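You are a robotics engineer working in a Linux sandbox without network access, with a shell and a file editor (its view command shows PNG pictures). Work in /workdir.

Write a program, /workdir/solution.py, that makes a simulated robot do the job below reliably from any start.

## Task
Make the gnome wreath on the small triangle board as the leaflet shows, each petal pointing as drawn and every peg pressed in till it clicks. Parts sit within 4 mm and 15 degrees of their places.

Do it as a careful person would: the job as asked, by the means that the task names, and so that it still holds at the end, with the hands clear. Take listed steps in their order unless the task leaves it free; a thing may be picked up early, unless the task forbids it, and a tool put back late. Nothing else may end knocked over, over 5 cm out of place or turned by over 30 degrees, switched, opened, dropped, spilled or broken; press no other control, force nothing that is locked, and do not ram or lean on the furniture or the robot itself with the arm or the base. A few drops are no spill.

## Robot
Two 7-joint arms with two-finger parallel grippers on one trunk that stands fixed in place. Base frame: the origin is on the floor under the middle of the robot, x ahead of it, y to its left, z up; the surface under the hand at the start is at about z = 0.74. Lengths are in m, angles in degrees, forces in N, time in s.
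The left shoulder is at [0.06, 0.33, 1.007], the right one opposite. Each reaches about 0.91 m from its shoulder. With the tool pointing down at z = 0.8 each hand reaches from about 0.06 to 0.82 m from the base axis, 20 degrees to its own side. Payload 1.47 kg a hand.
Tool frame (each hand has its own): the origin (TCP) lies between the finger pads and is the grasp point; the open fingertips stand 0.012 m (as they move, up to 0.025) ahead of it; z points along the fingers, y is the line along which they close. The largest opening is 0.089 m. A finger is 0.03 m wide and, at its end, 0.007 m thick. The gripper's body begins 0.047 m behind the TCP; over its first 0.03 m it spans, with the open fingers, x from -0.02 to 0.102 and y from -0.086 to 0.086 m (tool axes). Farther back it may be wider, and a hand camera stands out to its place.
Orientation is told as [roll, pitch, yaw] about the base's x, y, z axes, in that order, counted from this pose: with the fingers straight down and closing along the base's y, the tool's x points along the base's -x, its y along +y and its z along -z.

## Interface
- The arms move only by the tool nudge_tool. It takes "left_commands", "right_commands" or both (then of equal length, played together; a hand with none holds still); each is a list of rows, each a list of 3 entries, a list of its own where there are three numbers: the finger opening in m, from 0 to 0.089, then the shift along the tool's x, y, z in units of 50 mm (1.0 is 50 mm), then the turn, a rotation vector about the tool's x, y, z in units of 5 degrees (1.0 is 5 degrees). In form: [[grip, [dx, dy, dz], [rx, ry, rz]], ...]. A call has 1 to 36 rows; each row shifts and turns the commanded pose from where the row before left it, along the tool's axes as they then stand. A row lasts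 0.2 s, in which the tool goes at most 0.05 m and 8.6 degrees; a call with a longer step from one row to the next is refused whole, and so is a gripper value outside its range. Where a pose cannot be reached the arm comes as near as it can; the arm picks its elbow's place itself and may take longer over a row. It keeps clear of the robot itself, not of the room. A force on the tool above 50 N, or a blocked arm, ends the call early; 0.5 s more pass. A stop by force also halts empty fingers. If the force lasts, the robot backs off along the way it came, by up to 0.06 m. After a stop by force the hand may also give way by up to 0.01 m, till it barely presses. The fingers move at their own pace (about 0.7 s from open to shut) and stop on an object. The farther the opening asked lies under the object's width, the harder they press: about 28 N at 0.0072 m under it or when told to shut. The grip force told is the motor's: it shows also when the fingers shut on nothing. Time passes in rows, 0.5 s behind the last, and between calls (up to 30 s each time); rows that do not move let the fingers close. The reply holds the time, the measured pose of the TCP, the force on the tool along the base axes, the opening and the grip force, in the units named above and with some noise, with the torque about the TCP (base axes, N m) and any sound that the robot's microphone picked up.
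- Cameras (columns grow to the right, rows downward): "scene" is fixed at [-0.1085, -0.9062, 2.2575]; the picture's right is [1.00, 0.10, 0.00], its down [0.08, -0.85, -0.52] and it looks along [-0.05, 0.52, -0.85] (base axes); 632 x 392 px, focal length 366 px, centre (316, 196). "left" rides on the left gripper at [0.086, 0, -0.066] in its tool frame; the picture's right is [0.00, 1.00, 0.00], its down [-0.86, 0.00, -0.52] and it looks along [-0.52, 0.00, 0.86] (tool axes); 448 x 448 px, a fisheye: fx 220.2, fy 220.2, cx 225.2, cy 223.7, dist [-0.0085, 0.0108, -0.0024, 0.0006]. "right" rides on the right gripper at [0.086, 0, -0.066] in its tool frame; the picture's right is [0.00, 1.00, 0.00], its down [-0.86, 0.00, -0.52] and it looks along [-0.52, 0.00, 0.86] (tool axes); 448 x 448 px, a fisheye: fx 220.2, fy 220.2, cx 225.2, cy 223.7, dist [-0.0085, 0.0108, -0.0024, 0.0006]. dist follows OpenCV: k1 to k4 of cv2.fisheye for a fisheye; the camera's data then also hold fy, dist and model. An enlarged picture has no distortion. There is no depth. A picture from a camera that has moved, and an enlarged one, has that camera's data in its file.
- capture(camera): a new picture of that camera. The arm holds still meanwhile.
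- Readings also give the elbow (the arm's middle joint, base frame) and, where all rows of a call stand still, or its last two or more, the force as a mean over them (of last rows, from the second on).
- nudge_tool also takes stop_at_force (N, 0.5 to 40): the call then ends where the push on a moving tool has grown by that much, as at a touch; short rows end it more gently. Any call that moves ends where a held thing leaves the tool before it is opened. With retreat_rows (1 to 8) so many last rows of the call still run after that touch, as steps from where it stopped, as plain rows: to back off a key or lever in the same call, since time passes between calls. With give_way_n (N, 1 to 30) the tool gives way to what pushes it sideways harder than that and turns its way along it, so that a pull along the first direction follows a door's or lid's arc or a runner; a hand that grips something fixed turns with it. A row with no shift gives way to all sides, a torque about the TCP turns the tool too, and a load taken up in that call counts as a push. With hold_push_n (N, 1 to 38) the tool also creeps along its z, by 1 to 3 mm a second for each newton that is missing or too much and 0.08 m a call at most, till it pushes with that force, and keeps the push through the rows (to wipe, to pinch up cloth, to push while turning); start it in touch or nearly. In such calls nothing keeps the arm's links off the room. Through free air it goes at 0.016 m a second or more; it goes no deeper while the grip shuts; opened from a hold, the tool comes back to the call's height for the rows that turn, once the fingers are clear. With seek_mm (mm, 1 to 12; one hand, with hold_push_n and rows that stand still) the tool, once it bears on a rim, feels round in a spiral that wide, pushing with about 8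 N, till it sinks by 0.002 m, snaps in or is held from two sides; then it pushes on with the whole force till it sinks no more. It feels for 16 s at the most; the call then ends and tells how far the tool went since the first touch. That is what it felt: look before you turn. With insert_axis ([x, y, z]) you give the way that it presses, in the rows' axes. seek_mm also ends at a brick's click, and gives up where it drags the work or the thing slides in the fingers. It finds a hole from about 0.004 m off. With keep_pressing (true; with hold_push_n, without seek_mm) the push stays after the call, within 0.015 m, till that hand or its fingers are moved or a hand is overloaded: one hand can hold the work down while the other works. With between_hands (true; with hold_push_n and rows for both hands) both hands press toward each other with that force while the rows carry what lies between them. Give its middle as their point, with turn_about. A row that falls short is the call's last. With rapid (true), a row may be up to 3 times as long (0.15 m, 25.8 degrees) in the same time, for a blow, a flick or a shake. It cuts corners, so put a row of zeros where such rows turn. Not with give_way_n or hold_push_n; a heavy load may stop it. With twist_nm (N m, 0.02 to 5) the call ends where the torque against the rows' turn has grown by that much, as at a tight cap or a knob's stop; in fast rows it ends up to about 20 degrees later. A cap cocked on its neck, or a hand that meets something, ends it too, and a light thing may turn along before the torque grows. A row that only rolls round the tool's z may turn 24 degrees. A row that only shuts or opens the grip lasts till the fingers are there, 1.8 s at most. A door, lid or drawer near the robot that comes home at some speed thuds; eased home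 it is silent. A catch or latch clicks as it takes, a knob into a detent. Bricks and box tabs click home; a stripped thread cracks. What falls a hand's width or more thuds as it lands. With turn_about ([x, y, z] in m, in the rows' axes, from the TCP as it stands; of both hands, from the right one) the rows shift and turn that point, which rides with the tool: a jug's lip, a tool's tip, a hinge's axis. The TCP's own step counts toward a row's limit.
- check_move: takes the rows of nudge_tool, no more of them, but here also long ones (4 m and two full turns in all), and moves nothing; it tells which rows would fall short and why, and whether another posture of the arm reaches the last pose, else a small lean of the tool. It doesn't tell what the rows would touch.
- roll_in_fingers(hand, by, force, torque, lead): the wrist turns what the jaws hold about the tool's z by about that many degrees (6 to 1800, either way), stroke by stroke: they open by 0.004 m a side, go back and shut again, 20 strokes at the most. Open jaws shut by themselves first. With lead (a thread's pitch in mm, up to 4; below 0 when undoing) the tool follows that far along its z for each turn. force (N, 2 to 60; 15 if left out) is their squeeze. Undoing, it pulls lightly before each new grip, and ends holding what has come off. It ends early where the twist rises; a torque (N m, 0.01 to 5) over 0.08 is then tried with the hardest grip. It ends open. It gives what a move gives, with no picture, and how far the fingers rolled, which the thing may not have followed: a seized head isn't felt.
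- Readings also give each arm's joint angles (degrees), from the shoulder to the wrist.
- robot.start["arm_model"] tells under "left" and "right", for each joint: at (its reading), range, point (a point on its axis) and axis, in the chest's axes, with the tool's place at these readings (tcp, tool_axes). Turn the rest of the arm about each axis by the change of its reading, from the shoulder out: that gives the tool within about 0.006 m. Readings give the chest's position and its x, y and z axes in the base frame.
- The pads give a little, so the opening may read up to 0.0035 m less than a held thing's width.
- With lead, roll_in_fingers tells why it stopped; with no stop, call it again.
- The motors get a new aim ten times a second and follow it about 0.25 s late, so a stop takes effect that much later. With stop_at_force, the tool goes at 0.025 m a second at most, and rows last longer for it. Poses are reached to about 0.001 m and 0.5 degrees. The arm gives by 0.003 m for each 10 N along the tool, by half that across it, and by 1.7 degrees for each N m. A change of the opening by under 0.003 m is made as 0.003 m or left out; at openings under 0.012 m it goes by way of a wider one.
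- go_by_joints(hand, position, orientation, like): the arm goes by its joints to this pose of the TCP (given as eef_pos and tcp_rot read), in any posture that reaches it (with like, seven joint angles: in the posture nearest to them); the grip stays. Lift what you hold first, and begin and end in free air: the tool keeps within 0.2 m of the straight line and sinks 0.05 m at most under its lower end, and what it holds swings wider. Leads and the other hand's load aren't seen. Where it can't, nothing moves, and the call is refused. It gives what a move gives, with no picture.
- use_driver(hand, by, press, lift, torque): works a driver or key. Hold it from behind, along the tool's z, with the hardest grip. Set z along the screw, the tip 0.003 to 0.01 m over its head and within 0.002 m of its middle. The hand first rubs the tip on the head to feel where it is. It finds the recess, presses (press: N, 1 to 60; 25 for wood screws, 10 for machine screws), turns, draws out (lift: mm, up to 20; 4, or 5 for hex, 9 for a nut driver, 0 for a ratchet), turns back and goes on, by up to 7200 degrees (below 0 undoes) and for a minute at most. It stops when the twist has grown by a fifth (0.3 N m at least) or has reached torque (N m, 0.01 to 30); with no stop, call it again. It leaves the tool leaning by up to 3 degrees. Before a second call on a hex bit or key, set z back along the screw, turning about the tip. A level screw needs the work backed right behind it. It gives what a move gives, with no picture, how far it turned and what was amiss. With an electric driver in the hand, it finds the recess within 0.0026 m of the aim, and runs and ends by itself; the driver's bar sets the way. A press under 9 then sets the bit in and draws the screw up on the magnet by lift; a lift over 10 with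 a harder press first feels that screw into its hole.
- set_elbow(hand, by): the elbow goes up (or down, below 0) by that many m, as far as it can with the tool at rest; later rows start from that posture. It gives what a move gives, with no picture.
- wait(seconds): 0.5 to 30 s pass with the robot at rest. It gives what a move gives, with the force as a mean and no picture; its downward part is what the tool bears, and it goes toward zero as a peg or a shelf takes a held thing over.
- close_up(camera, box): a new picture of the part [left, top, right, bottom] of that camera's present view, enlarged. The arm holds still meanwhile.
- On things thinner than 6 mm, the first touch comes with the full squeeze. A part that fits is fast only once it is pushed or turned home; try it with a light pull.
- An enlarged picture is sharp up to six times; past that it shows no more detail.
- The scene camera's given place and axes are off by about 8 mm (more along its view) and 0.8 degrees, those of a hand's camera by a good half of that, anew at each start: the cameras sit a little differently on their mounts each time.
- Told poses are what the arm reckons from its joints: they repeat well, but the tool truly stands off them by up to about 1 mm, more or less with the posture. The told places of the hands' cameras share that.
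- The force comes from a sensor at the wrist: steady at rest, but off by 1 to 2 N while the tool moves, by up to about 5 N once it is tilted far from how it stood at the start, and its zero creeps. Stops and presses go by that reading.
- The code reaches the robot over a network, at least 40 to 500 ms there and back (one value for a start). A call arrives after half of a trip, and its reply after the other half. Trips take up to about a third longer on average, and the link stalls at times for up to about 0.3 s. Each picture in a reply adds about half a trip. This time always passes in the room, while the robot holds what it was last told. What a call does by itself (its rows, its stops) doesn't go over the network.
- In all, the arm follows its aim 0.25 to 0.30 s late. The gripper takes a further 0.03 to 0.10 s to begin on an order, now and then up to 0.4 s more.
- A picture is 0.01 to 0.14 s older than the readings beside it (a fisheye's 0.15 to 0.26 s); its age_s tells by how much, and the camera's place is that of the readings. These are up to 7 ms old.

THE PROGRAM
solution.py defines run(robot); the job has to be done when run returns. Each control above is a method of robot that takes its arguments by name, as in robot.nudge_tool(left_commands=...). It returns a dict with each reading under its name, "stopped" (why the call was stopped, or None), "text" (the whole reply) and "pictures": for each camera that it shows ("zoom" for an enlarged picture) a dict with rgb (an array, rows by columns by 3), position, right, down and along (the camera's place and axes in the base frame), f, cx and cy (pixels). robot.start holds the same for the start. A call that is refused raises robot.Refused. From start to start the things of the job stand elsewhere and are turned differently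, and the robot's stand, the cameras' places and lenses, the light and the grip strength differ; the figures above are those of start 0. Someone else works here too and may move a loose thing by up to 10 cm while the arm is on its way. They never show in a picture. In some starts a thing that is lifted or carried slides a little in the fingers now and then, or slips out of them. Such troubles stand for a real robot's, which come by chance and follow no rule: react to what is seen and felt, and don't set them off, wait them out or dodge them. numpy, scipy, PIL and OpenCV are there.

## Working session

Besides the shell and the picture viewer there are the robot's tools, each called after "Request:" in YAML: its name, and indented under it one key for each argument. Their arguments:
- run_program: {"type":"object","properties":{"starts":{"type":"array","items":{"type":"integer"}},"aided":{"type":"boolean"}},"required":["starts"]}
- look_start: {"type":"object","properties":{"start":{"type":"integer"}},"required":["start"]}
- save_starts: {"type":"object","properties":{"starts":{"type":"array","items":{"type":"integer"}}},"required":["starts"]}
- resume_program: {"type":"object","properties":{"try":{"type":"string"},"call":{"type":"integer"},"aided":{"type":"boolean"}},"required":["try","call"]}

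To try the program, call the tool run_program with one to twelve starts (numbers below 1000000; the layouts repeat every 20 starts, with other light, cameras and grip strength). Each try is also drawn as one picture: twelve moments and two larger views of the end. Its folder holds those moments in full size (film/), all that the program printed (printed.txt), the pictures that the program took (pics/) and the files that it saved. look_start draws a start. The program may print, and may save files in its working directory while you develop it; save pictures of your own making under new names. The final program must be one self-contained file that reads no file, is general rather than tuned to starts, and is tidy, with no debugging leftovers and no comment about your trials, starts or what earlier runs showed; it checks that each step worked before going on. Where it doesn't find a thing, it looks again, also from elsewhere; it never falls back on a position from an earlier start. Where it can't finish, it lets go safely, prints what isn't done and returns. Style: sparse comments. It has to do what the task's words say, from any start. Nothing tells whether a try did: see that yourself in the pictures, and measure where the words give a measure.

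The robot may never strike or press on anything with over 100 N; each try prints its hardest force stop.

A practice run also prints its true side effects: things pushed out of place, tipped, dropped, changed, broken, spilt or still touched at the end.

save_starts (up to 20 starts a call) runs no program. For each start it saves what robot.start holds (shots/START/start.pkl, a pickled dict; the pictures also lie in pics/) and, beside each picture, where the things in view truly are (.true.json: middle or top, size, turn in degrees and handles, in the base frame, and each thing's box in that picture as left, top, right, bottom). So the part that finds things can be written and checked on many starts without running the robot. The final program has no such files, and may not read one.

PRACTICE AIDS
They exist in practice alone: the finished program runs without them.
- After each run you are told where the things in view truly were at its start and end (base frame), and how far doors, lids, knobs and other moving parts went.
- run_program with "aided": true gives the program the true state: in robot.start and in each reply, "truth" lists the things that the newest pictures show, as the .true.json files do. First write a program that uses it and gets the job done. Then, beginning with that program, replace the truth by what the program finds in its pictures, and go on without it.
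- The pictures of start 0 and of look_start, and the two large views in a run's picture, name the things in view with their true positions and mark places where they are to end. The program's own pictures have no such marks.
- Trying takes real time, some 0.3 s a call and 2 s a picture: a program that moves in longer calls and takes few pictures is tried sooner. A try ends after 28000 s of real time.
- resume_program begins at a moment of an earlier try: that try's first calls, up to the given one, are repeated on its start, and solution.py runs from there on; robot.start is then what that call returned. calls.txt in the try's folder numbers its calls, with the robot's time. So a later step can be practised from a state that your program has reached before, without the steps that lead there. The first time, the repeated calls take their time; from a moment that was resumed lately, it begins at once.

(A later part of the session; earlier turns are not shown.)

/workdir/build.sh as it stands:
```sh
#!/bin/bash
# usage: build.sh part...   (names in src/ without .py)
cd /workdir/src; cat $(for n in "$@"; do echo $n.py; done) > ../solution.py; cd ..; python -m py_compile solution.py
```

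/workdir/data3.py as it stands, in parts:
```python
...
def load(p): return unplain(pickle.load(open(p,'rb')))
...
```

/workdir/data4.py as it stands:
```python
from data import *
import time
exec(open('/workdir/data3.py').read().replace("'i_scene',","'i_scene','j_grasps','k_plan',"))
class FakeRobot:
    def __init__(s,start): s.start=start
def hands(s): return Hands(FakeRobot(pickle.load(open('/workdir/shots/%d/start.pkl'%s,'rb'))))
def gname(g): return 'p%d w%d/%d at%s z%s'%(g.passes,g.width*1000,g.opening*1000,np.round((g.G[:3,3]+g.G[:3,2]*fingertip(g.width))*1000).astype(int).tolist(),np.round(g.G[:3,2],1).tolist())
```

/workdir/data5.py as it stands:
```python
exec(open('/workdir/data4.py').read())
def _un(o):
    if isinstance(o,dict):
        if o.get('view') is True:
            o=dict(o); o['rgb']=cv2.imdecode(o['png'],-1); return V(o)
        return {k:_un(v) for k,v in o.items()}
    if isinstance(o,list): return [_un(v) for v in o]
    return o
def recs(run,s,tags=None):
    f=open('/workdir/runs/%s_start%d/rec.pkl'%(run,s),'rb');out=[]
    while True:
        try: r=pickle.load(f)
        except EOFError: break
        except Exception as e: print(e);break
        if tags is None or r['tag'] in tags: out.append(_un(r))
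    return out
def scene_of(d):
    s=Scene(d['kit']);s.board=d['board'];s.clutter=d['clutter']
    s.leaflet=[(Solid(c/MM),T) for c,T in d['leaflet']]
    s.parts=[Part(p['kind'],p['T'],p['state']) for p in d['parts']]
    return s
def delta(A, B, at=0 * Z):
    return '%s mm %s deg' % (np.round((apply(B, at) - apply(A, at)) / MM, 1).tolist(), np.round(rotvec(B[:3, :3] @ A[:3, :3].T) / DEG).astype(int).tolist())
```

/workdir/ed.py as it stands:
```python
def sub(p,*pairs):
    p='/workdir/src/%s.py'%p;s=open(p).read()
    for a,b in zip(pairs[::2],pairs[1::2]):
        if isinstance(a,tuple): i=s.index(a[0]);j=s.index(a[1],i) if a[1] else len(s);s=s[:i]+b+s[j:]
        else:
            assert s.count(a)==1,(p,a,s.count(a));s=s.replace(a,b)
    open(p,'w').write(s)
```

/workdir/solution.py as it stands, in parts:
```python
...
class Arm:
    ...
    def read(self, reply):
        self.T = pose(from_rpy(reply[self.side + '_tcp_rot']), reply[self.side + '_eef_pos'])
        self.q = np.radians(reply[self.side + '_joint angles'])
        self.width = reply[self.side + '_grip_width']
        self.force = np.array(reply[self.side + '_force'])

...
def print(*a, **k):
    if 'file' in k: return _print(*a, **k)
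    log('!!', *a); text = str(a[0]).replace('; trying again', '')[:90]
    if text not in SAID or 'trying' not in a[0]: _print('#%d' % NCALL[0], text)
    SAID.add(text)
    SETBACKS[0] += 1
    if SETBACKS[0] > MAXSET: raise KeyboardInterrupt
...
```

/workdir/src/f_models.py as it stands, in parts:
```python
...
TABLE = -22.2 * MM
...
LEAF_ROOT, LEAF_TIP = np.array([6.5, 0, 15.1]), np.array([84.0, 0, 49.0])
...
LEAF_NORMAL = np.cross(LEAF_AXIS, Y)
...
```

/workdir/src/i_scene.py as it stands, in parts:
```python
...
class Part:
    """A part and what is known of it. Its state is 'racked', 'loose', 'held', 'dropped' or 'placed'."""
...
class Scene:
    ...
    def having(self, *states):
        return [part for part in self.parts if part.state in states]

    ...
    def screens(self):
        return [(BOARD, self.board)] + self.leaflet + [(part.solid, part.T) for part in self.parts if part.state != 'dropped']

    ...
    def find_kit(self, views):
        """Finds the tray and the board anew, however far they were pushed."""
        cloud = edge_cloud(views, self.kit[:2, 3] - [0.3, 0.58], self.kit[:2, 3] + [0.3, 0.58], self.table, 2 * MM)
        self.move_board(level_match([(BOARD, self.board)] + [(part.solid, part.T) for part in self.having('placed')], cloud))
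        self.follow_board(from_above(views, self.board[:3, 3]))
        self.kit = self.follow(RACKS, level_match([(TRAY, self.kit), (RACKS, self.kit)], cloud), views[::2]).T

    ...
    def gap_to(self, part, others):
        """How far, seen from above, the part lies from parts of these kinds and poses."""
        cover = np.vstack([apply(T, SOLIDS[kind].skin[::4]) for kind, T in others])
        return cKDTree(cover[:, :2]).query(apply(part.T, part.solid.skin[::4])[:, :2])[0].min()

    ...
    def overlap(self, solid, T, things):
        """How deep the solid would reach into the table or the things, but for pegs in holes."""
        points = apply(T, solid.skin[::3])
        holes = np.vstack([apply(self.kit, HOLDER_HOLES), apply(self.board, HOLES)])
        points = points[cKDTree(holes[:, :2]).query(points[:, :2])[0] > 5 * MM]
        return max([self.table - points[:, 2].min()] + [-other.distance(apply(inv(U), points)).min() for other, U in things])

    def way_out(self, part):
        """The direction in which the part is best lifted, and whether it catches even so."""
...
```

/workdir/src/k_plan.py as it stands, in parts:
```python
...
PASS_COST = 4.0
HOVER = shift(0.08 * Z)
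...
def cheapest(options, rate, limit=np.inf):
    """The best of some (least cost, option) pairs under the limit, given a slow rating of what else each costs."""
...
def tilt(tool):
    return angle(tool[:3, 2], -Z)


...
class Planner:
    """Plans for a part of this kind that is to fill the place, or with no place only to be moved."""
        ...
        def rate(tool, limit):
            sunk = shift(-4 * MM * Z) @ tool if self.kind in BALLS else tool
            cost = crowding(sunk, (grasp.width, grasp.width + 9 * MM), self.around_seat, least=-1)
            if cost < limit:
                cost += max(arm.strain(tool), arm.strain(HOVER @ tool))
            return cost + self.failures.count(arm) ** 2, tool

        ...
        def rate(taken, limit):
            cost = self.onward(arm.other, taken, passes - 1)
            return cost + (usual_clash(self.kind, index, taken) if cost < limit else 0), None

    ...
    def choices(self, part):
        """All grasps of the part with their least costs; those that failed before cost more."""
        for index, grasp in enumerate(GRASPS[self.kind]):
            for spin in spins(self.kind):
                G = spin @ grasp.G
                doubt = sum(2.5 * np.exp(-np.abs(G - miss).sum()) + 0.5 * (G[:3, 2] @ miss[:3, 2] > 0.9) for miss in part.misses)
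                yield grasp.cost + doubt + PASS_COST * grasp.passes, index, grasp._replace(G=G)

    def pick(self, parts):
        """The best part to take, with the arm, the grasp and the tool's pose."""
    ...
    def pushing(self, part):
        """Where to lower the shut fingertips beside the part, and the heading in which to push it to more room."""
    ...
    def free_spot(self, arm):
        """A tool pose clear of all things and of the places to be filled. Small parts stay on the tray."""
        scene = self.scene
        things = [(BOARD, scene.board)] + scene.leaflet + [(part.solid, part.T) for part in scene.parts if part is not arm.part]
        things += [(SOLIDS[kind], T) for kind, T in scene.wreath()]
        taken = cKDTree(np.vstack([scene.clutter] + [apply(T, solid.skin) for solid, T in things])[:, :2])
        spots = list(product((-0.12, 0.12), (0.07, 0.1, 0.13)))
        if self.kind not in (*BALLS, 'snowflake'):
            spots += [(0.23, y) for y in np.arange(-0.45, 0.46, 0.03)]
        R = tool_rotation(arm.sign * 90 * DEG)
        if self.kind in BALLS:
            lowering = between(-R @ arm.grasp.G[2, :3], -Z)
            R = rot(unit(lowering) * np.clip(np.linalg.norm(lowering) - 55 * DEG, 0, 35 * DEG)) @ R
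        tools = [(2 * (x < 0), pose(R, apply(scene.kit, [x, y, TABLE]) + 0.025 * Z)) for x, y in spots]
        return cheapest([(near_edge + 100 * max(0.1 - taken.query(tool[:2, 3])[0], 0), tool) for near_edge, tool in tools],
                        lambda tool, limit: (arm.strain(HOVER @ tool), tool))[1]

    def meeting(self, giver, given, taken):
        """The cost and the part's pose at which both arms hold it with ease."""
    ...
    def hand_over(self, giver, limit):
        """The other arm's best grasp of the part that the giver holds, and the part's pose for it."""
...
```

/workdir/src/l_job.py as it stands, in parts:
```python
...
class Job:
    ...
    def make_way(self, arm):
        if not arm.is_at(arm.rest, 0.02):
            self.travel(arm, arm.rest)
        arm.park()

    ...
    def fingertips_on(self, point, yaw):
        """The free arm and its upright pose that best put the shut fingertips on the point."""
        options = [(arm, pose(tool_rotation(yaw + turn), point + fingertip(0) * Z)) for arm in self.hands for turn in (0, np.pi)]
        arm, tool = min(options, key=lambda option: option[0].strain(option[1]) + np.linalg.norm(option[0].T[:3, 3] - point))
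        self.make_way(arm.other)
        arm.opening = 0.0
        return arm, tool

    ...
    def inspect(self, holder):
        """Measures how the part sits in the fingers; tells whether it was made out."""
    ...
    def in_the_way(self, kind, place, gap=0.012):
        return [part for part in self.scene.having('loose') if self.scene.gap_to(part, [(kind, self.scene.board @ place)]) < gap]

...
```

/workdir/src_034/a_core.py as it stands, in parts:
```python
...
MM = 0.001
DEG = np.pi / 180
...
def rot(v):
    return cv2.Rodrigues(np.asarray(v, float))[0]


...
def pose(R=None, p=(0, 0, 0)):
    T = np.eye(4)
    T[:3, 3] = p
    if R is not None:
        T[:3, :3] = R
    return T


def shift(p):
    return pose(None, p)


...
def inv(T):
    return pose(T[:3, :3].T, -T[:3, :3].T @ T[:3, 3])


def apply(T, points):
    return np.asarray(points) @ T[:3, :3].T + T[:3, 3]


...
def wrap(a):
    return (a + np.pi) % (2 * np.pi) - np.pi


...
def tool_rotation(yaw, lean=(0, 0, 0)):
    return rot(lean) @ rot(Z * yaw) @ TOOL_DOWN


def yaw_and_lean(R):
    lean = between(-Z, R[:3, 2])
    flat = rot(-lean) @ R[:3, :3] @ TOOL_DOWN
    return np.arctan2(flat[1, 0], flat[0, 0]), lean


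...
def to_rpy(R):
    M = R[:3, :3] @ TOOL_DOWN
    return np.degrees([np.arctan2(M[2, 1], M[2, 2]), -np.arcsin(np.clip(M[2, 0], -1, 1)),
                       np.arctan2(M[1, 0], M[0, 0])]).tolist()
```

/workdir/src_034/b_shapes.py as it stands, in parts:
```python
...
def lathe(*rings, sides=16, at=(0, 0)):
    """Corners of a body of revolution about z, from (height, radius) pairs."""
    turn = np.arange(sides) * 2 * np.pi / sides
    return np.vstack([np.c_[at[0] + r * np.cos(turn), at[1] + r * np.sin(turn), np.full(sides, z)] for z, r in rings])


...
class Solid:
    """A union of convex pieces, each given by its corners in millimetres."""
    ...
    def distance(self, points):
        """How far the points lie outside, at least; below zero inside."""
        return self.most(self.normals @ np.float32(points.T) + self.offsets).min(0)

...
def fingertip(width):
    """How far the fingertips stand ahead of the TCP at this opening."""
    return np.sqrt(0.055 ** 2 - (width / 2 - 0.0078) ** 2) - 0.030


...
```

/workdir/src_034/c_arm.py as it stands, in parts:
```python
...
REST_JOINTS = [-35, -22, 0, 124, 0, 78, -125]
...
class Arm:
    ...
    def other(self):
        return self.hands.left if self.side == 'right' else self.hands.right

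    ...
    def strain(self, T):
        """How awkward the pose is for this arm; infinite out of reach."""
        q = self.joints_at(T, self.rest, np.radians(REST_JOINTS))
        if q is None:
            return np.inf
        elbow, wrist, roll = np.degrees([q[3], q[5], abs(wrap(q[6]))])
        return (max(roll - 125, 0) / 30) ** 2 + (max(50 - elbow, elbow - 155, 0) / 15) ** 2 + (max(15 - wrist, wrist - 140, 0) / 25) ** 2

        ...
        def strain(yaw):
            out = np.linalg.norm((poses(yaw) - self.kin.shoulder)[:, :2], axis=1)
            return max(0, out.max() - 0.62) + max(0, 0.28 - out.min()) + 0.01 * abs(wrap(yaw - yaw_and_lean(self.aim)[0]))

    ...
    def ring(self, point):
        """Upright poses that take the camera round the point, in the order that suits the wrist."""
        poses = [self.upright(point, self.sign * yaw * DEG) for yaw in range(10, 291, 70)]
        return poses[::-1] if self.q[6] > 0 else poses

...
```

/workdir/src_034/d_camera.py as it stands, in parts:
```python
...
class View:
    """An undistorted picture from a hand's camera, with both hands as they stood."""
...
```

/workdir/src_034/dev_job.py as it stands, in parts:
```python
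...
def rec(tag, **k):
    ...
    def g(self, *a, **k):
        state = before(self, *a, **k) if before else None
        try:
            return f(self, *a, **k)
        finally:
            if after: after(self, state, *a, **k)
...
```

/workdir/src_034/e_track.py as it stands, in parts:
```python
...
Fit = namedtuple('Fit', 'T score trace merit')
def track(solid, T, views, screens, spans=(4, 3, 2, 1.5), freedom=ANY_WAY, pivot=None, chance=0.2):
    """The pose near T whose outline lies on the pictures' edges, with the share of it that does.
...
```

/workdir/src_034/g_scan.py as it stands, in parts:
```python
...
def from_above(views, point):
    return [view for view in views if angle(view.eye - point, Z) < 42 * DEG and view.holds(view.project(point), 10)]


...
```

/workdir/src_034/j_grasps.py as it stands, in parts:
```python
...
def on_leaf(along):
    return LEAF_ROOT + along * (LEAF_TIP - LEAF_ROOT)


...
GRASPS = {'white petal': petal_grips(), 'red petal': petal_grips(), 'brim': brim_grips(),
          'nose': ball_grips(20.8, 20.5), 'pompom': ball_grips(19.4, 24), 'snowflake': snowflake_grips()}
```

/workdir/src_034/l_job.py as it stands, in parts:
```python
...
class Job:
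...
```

```bash
cd /workdir; sed -i 's/spots = list(product((-0.12, 0.12), (0.07, 0.1, 0.13)))/spots = list(product((-0.125, 0.125), (0.07, 0.1, 0.13)))/' src/k_plan.py; ./mk.sh; wc solution.py; awk 'length>120{print FILENAME":"FNR": "length}' src/[a-l]_*.py | wc -l; awk 'length>128{print FILENAME":"FNR": "length}' src/[a-l]_*.py; python3 - <<'E'
import ast,re,collections
src=open('/workdir/solution.py').read();t=ast.parse(src)
words=collections.Counter(re.findall(r'[A-Za-z_]\w*',src))
for n in ast.walk(t):
    names=[]
    if isinstance(n,(ast.FunctionDef,ast.ClassDef)): names=[n.name]
    elif isinstance(n,ast.Name) and isinstance(n.ctx,ast.Store): names=[n.id]
    elif isinstance(n,ast.Attribute) and isinstance(n.ctx,ast.Store): names=[n.attr]
    elif isinstance(n,ast.alias): names=[n.asname or n.name]
    elif isinstance(n,ast.arg): names=[n.arg]
    for x in names:
        if words[x]<2 and not x.startswith('_'): print('unused',x,getattr(n,'lineno',0))
# locals unused within function
for f in ast.walk(t):
    if isinstance(f,ast.FunctionDef):
        st={n.id for n in ast.walk(f) if isinstance(n,ast.Name) and isinstance(n.ctx,ast.Store)}|{a.arg for a in f.args.args}
        ld={n.id for n in ast.walk(f) if isinstance(n,ast.Name) and isinstance(n.ctx,ast.Load)}
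        u=st-ld-{'_','self'}
        if u: print('local',f.name,u)
at={n.attr for n in ast.walk(t) if isinstance(n,ast.Attribute) and isinstance(n.ctx,ast.Store)}-{n.attr for n in ast.walk(t) if isinstance(n,ast.Attribute) and isinstance(n.ctx,ast.Load)}
print('attrs',at)
E
grep -n "#" solution.py | grep -v -- "-----"
```

```text
  2132  12592 101719 solution.py
30
src/c_arm.py:102: 137
src/e_track.py:74: 131
src/i_scene.py:73: 131
src/k_plan.py:106: 134
src/k_plan.py:122: 129
src/l_job.py:254: 129
src/l_job.py:363: 129
src/l_job.py:369: 129
unused run 2120
local rate {'limit'}
attrs set()
138:# How each colour stands out from the wood and the table, in the tones of View.tones.
364:            # The rows are steps from the robot's own aim, which can only be guessed from the readings.
516:# From the logarithms of the colours to brightness, red over green and green over blue.
667:# How freely a fit may shift along x, y, z, turn about them, and sway.
706:# Sizes are in millimetres. The board's frame has its origin on top, between the brim's holes,
707:# with y toward the tip. A part's frame has its origin at the foot, with the peg along -z.
766:# The leaflet's steps, in their order.
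802:# The leaflet leans back from its foot; the hands keep out of all the room under it.
807:# The least share of its outline and of its colour that the pictures must show of a part.
1332:# G is the tool's pose in the part's frame. Passes counts the hand-overs before it can be pressed in.
1333:# A part pivots under a hard push unless the grasp is firm.
1346:# Tilts of a grasp that the closing fingers take out again, shallower reaches and sidesteps, with their costs.
1424:# A cost of one is a small drawback; an infinite cost rules a choice out.
1659:# A pinched part slides along the fingers and turns about their closing line; a clasped one turns any way.
1681:    # Only its pegs tell which way up a brim is.
1704:    # ---- moving about
1729:    # ---- finding things
1833:    # ---- handling parts
2014:    # ---- the order of things
```

```bash
cd /workdir; awk 'length>120{print FILENAME":"FNR":"$0}' src/[a-l]_*.py
```

```text
src/c_arm.py:102:        return (max(roll - 125, 0) / 30) ** 2 + (max(50 - elbow, elbow - 155, 0) / 15) ** 2 + (max(15 - wrist, wrist - 140, 0) / 25) ** 2
src/c_arm.py:219:            return max(0, out.max() - 0.62) + max(0, 0.28 - out.min()) + 0.01 * abs(wrap(yaw - yaw_and_lean(self.aim)[0]))
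src/c_arm.py:253:            self.repose('go_by_joints', position=self.rest[:3, 3].tolist(), orientation=to_rpy(self.rest), like=REST_JOINTS)
src/e_track.py:74:    return Fit(T, np.mean(near * clear), np.mean(near * strength / (strength + 0.008)), np.sum(near * clear - chance) / len(views))
src/f_models.py:27:    leaf = np.vstack([LEAF_ROOT + s * (LEAF_TIP - LEAF_ROOT) + ring[:, :1] * wide * Y + ring[:, 1:2] * thick * LEAF_NORMAL
src/f_models.py:89:BOARD = Solid(np.vstack([lathe((-13, 10), (0, 10), at=at) for at in ((118, -150.6), (-118, -150.6), (7, 188), (-7, 188))]))
src/g_scan.py:45:        agreement = cv2.GaussianBlur((np.einsum('ijk,ijk->ij', total, total) - tally[..., 0]) / (pairs + 4), (0, 0), 0.8)
src/i_scene.py:73:        return [(TRAY, self.kit), (RACKS, self.kit), (BOARD, self.board)] + self.leaflet + [(part.solid, part.T) for part in parts]
src/i_scene.py:77:        return [(BOARD, self.board)] + self.leaflet + [(part.solid, part.T) for part in self.parts if part.state != 'dropped']
src/i_scene.py:105:        self.move_board(level_match([(BOARD, self.board)] + [(part.solid, part.T) for part in self.having('placed')], cloud))
src/i_scene.py:168:        return max([self.table - points[:, 2].min()] + [-other.distance(apply(inv(U), points)).min() for other, U in things])
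src/i_scene.py:176:            depths.append(max(self.overlap(part.solid, shift(way * far) @ part.T, things) for far in (0.015, 0.03, 0.045)))
src/k_plan.py:43:    holding, opened = (sparse(apply(given.G, gripper(w).skin), SOLIDS[kind].middle) for w in (width, given.width + 10 * MM))
src/k_plan.py:101:        options = [(PASS_COST * (1 + taken.passes) + taken.cost, k) for k, taken in enumerate(grasps) if taken.passes < passes]
src/k_plan.py:106:        return any(self.onward(arm, k, 0) < 10 for k, grasp in enumerate(GRASPS[self.kind]) if not grasp.passes for arm in self.hands)
src/k_plan.py:122:                doubt = sum(2.5 * np.exp(-np.abs(G - miss).sum()) + 0.5 * (G[:3, 2] @ miss[:3, 2] > 0.9) for miss in part.misses)
src/k_plan.py:175:            cost += max(scene.overlap(part.solid, shift(share * way) @ part.T, things) for share in (0.3, 0.6, 0.9)) / MM
src/k_plan.py:186:        things = [(BOARD, scene.board)] + scene.leaflet + [(part.solid, part.T) for part in scene.parts if part is not arm.part]
src/k_plan.py:197:        return cheapest([(near_edge + 100 * max(0.1 - taken.query(tool[:2, 3])[0], 0), tool) for near_edge, tool in tools],
src/k_plan.py:217:        poses = [pose(rot(Z * yaw * DEG) @ rot(Y * pitch * DEG) @ level, self.scene.meeting_point) @ shift(-solid.middle)
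src/k_plan.py:219:        return cheapest([(sum((tilt(T @ grasp.G) / (90 * DEG)) ** 4 / 2 for grasp in (given, taken)) + 0.3 * (k % 3 > 0), T)
src/k_plan.py:234:        return cheapest([(PASS_COST + cost, (index, grasp)) for cost, index, grasp in self.choices(giver.part)], rate, limit)[1]
src/l_job.py:36:        others = [fit_near(fit.T @ change, CLASPED, 130 // len(changes) if k else 80) for k, change in enumerate(changes)]
src/l_job.py:227:        arm.grasp = grasp._replace(G=grasp.G @ shift(offset * [1, 0, 1]), firm=grasp.firm and arm.width < grasp.width + 4 * MM)
src/l_job.py:254:        options = [(arm, pose(tool_rotation(yaw + turn), point + fingertip(0) * Z)) for arm in self.hands for turn in (0, np.pi)]
src/l_job.py:255:        arm, tool = min(options, key=lambda option: option[0].strain(option[1]) + np.linalg.norm(option[0].T[:3, 3] - point))
src/l_job.py:363:        return [part for part in self.scene.having('loose') if self.scene.gap_to(part, [(kind, self.scene.board @ place)]) < gap]
src/l_job.py:369:        if part.kind == kind and part.tries < 6 and not self.in_the_way(kind, place) and (part.examined or self.inspect(holder)):
src/l_job.py:424:            near = sorted(scene.having('placed'), key=lambda part: np.linalg.norm((part.T[:3, 3] - hands.last_pop)[:2]))[:3]
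src/l_job.py:478:    print('Not pressed in: ' + ', '.join(f'{len(places)} x {kind}' for kind, places in left) if left else 'The wreath is done.')
```

```bash
cd /workdir; python3 - <<'E'
from ed import sub
sub('c_arm', """        return (max(roll - 125, 0) / 30) ** 2 + (max(50 - elbow, elbow - 155, 0) / 15) ** 2 + (max(15 - wrist, wrist - 140, 0) / 25) ** 2
""", """        excess = (roll - 125) / 30, max(50 - elbow, elbow - 155) / 15, max(15 - wrist, wrist - 140) / 25
        return np.sum(np.maximum(excess, 0) ** 2)
""", """            return max(0, out.max() - 0.62) + max(0, 0.28 - out.min()) + 0.01 * abs(wrap(yaw - yaw_and_lean(self.aim)[0]))
""", """            roll = abs(wrap(yaw - yaw_and_lean(self.aim)[0]))
            return max(0, out.max() - 0.62) + max(0, 0.28 - out.min()) + 0.01 * roll
""", """orientation=to_rpy(self.rest), like=REST_JOINTS)""", """orientation=to_rpy(self.rest),
                        like=REST_JOINTS)""")
sub('e_track', """    return Fit(T, np.mean(near * clear), np.mean(near * strength / (strength + 0.008)), np.sum(near * clear - chance) / len(views))
""", """    faint = strength / (strength + 0.008)
    return Fit(T, np.mean(near * clear), np.mean(near * faint), np.sum(near * clear - chance) / len(views))
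""")
sub('f_models', """    leaf = np.vstack([LEAF_ROOT + s * (LEAF_TIP - LEAF_ROOT) + ring[:, :1] * wide * Y + ring[:, 1:2] * thick * LEAF_NORMAL
                      for s, wide, thick in sections])""", """    leaf = np.vstack([on_leaf(along) + ring[:, :1] * wide * Y + ring[:, 1:2] * thick * LEAF_NORMAL
                      for along, wide, thick in sections])""",
"""def petal(colour):""", """def on_leaf(along):
    return LEAF_ROOT + along * (LEAF_TIP - LEAF_ROOT)


def petal(colour):""",
"""BOARD = Solid(np.vstack([lathe((-13, 10), (0, 10), at=at) for at in ((118, -150.6), (-118, -150.6), (7, 188), (-7, 188))]))""",
"""BOARD = Solid(np.vstack([lathe((-13, 10), (0, 10), at=corner)
                         for corner in ((118, -150.6), (-118, -150.6), (7, 188), (-7, 188))]))""")
sub('j_grasps', """def on_leaf(along):
    return LEAF_ROOT + along * (LEAF_TIP - LEAF_ROOT)


""", "")
sub('g_scan', """        agreement = cv2.GaussianBlur((np.einsum('ijk,ijk->ij', total, total) - tally[..., 0]) / (pairs + 4), (0, 0), 0.8)
""", """        agreement = (np.einsum('ijk,ijk->ij', total, total) - tally[..., 0]) / (pairs + 4)
        agreement = cv2.GaussianBlur(agreement, (0, 0), 0.8)
""")
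sub('i_scene', """def sits(part, seat):""", """def bodies(parts):
    return [(part.solid, part.T) for part in parts]


def sits(part, seat):""",
"""self.leaflet + [(part.solid, part.T) for part in parts]""", """self.leaflet + bodies(parts)""",
"""self.leaflet + [(part.solid, part.T) for part in self.parts if part.state != 'dropped']""", """self.leaflet + bodies(part for part in self.parts if part.state != 'dropped')""",
"""[(part.solid, part.T) for part in self.having('placed')], cloud""", """bodies(self.having('placed')), cloud""",
"""        return max([self.table - points[:, 2].min()] + [-other.distance(apply(inv(U), points)).min() for other, U in things])
""", """        depths = [-other.distance(apply(inv(U), points)).min() for other, U in things]
        return max([self.table - points[:, 2].min()] + depths)
""", """            depths.append(max(self.overlap(part.solid, shift(way * far) @ part.T, things) for far in (0.015, 0.03, 0.045)))
""", """            lifted = [shift(way * far) @ part.T for far in (0.015, 0.03, 0.045)]
            depths.append(max(self.overlap(part.solid, T, things) for T in lifted))
""")
sub('k_plan', """SOLIDS[kind].middle) for w in (width, given.width + 10 * MM))""", """SOLIDS[kind].middle)
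                       for w in (width, given.width + 10 * MM))""",
"""taken.cost, k) for k, taken in enumerate(grasps) if taken.passes < passes]""", """taken.cost, k)
                   for k, taken in enumerate(grasps) if taken.passes < passes]""",
"""< 10 for k, grasp in enumerate(GRASPS[self.kind]) if not grasp.passes for arm in self.hands)""", """< 10
                   for k, grasp in enumerate(GRASPS[self.kind]) if not grasp.passes for arm in self.hands)""",
"""> 0.9) for miss in part.misses)""", """> 0.9)
                            for miss in part.misses)""",
"""            cost += max(scene.overlap(part.solid, shift(share * way) @ part.T, things) for share in (0.3, 0.6, 0.9)) / MM
""", """            pushed = [shift(share * way) @ part.T for share in (0.3, 0.6, 0.9)]
            cost += max(scene.overlap(part.solid, T, things) for T in pushed) / MM
""",
"""scene.leaflet + [(part.solid, part.T) for part in scene.parts if part is not arm.part]""", """scene.leaflet + bodies(part for part in scene.parts if part is not arm.part)""",
("""        tools = [(2 * (x < 0)""", "    def meeting("), """
        def option(x, y):
            spot, near_edge = apply(scene.kit, [x, y, TABLE + 0.025]), x < 0
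            return 2 * near_edge + 100 * max(0.1 - taken.query(spot[:2])[0], 0), pose(R, spot)

        return cheapest([option(*spot) for spot in spots], lambda tool, _: (arm.strain(HOVER @ tool), tool))[1]

""",
("""        poses = [pose(rot(Z * yaw * DEG) @ rot(Y * pitch""", "    def hand_over("), """        def option(pitch, yaw):
            T = pose(rot(Z * yaw * DEG) @ rot(Y * pitch * DEG) @ level, self.scene.meeting_point) @ shift(-solid.middle)
            return sum((tilt(T @ grasp.G) / (90 * DEG)) ** 4 / 2 for grasp in (given, taken)) + 0.3 * (yaw != 0), T

        return cheapest([option(pitch, yaw) for pitch in range(0, 360, 30) for yaw in (0, -25, 25)], rate)

""",
"""        return cheapest([(PASS_COST + cost, (index, grasp)) for cost, index, grasp in self.choices(giver.part)], rate, limit)[1]""",
"""        options = [(PASS_COST + cost, (index, grasp)) for cost, index, grasp in self.choices(giver.part)]
        return cheapest(options, rate, limit)[1]""",
"""        level = np.array([np.cross(apart, along), -apart, -along])

""", """        level = np.array([np.cross(apart, along), -apart, -along])
""",
"""        def rate(option, limit):
            spot, yaw = option""", """        def rate(option, _):
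            spot, yaw = option""")
sub('l_job', """if k else 80) for k, change in enumerate(changes)]""", """if k else 80)
                  for k, change in enumerate(changes)]""",
"""shift(offset * [1, 0, 1]), firm=grasp.firm and""", """shift(offset * [1, 0, 1]),
                                   firm=grasp.firm and""",
("""        options = [(arm, pose(tool_rotation(yaw + turn)""", "        self.make_way(arm.other)\n        arm.opening = 0.0"), """        tools = [pose(tool_rotation(yaw + turn), point + fingertip(0) * Z) for turn in (0, np.pi)]
        arm, tool = min(product(self.hands, tools),
                        key=lambda option: option[0].strain(option[1]) + np.linalg.norm(option[0].T[:3, 3] - point))
""",
"""        return [part for part in self.scene.having('loose') if self.scene.gap_to(part, [(kind, self.scene.board @ place)]) < gap]""",
"""        seated = [(kind, self.scene.board @ place)]
        return [part for part in self.scene.having('loose') if self.scene.gap_to(part, seated) < gap]""",
"""        if part.kind == kind and part.tries < 6 and not self.in_the_way(kind, place) and (part.examined or self.inspect(holder)):""",
"""        wanted = part.kind == kind and part.tries < 6 and not self.in_the_way(kind, place)
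        if wanted and (part.examined or self.inspect(holder)):""",
"""            near = sorted(scene.having('placed'), key=lambda part: np.linalg.norm((part.T[:3, 3] - hands.last_pop)[:2]))[:3]""",
"""            near = sorted(scene.having('placed'), key=lambda part: np.hypot(*(part.T[:3, 3] - hands.last_pop)[:2]))[:3]""",
"""    print('Not pressed in: ' + ', '.join(f'{len(places)} x {kind}' for kind, places in left) if left else 'The wreath is done.')""",
"""    undone = ', '.join(f'{len(places)} x {kind}' for kind, places in left)
    print(f'Not pressed in: {undone}.' if undone else 'The wreath is done.')""")
E
awk 'length>120{print FILENAME":"FNR":"$0}' src/[a-l]_*.py; diff -r src_034 src | grep -c '^[<>]'; export OMP_NUM_THREADS=1 OPENBLAS_NUM_THREADS=1; timeout 300 python3 t61.py 71 | head -4; cat pl1.py | head -40; cat mk.sh
```

```text
143
71 nose l 90 0 kit0.49 [0.13 0.09] 2.6 ('r', 0, 33)
71 nose l 90 1 kit0.49 [0.12 0.11] 2.4 ('l', 0, 33)
71 nose l 135 0 kit0.49 [0.13 0.09] 2.6 ('r', 0, 33)
71 nose r 90 0 kit0.49 [0.12 0.11] 2.4 ('l', 0, 33)
from data4 import *
for s in map(int,sys.argv[1:]):
    H=hands(s);d=pickle.load(open('runs/015_start%d/data.pkl'%s,'rb'));sc=Scene(d['boards'][0])
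    sc.parts=[Part(*p) for p in pickle.load(open('tmp/parts%d.pkl'%s,'rb'))];sc.find_leaflet(np.load('tmp/cl%d.npy'%s))
    print('layout',s);racked=[]
    for n,(kind,place) in enumerate(PLACES):
        t=time.time();P=Planner(H,sc,kind,place,[]);ps=[p for p in sc.parts if p.kind==kind and p.state!='placed']
        if not ps: print(n,kind,'none');continue
        c,ch=P.pick(ps)
        if ch is None: print(n,kind,'NO PICK',len(ps));ps[0].state='placed';ps[0].T=P.seat;continue
        part,arm,g,tl=ch;st=part.state;out='%d %s %s c%.1f %s %s tilt%d'%(n,kind[:5],st,c,arm.side[0],gname(g),tilt(tl)/DEG);k=0
        for k in range(4):
            arm.part,arm.grasp,arm.width=part,g,.7*g.width;c2,tool=P.seating(arm,g)
            ch=P.hand_over(arm,min(c2-2,starting_anew(g)+3));c3=0
            if ch is None: out+=' SETDOWN'*bool(c2>starting_anew(g)+3);break
            g0=g;g,T=ch;arm=arm.other;out+=' -> %s (%d,%d)'%(gname(g),tilt(T@g0.G)/DEG,tilt(T@g.G)/DEG)
        out+=' seat%.1f %.1fs'%(c2,time.time()-t)
        if st=='racked' and k==0: racked.append('%d%s:%.1f'%(n,arm.side[0],c))
        else: print(out)
        part.state='placed';part.T=P.seat
    print(' '.join(racked))
./build.sh a_core b_shapes c_arm d_camera e_track f_models g_scan h_setup i_scene j_grasps k_plan l_job "$@"Traceback (most recent call last):
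  File "/workdir/t61.py", line 25, in <module>
    print(s,kind,side[0],pitch,flip,'kit%.2f'%sc.kit[0,3],apply(inv(sc.kit),mid)[:2].round(2),'%.1f'%(cost+14),ch and (ch[1].side[0],ch[2].passes,int(tilt(ch[3])/DEG)),flush=True)
    ~~~~~^^^^^^^^^^^^^^^^^^^^^^^^^^^^^^^^^^^^^^^^^^^^^^^^^^^^^^^^^^^^^^^^^^^^^^^^^^^^^^^^^^^^^^^^^^^^^^^^^^^^^^^^^^^^^^^^^^^^^^^^^^^^^^^^^^^^^^^^^^^^^^^^^^^^^^^^^^^^^^^^^^^^^^^^^^
BrokenPipeError: [Errno 32] Broken pipe
Exception ignored on flushing sys.stdout:
BrokenPipeError: [Errno 32] Broken pipe
```

```bash
cd /workdir; export OMP_NUM_THREADS=1 OPENBLAS_NUM_THREADS=1; cat > t62.py <<'E'
# regression: old vs new sources on a recorded scene
import sys,glob,pickle,numpy as np,cv2,types
def build(d):
    m={};exec(''.join(open(f).read() for f in sorted(glob.glob(d+'/[a-l]_*.py'))),m);return types.SimpleNamespace(**m)
f=open('runs/034_start64/rec.pkl','rb');r=pickle.load(f)
outs=[]
for d in sys.argv[1:]:
    m=build(d);o=[]
    class R: start=pickle.load(open('shots/1000/start.pkl','rb'))
    job=m.Job(R);H=job.hands;s=r['scene']
    sc=m.Scene(s['kit']);sc.board=s['board'];sc.clutter=s['clutter'];sc.leaflet=[(m.LEAFLET_ROOM,T) for c,T in s['leaflet']]
    sc.parts=[m.Part(p['kind'],p['T'],p['state']) for p in s['parts']];job.scene=sc
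    vs=[m.View(dict(rgb=cv2.imdecode(v['png'],-1),f=v['f'],cx=v['cx'],cy=v['cy']),v['side'],v['tool'],v['mount'],v['hands'],v['cast']) for v in r['views']]
    for p in sc.having('loose')[:5]:
        place=dict(m.PLACES)[p.kind];P=m.Planner(H,sc,p.kind,place)
        c,(part,arm,g,tl)=P.pick([p]);o+=[c,tl]
        arm.part,arm.grasp,arm.width=part,g,.7*g.width
        ch=P.hand_over(arm,30)
        if ch: o+=[ch[0].G,ch[1]]
        o+=[P.free_spot(arm)] if 'petal' in p.kind else []
        arm.part=None
        o+=[*P.pushing(p),*sc.way_out(p),len(job.in_the_way(p.kind,place))]
        job.make_way=lambda a:0
        o+=[job.fingertips_on(p.middle,.3)[1]]
        o+=[*m.track(p.solid,p.T,m.from_above(vs,p.middle),sc.screens[:2])]
    sc.find_kit(vs);o+=[sc.kit,sc.board]
    outs.append(o)
print(len(outs[0]),len(outs[1]),[(k,float(np.abs(np.float64(a)-np.float64(b)).max().round(4))) for k,(a,b) in enumerate(zip(*outs)) if not np.allclose(a,b,atol=1e-6)])
E
timeout 550 python3 t62.py src_034 src
```

```text
71 71 [(19, 0.005)]
```

```bash
cd /workdir; ./mk.sh dev_log dev_job; cp solution.py sol_035.py; python3 -c "import ast;ast.parse(open('solution.py').read());print('ok')"; pgrep -af python | head; df -h /workdir | tail -1; free -m | head -2
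```

```text
ok
/dev/vda        252G   12G   70G  15% /
               total        used        free      shared  buff/cache   available
Mem:            3984         347        3660          13         201        3637
```

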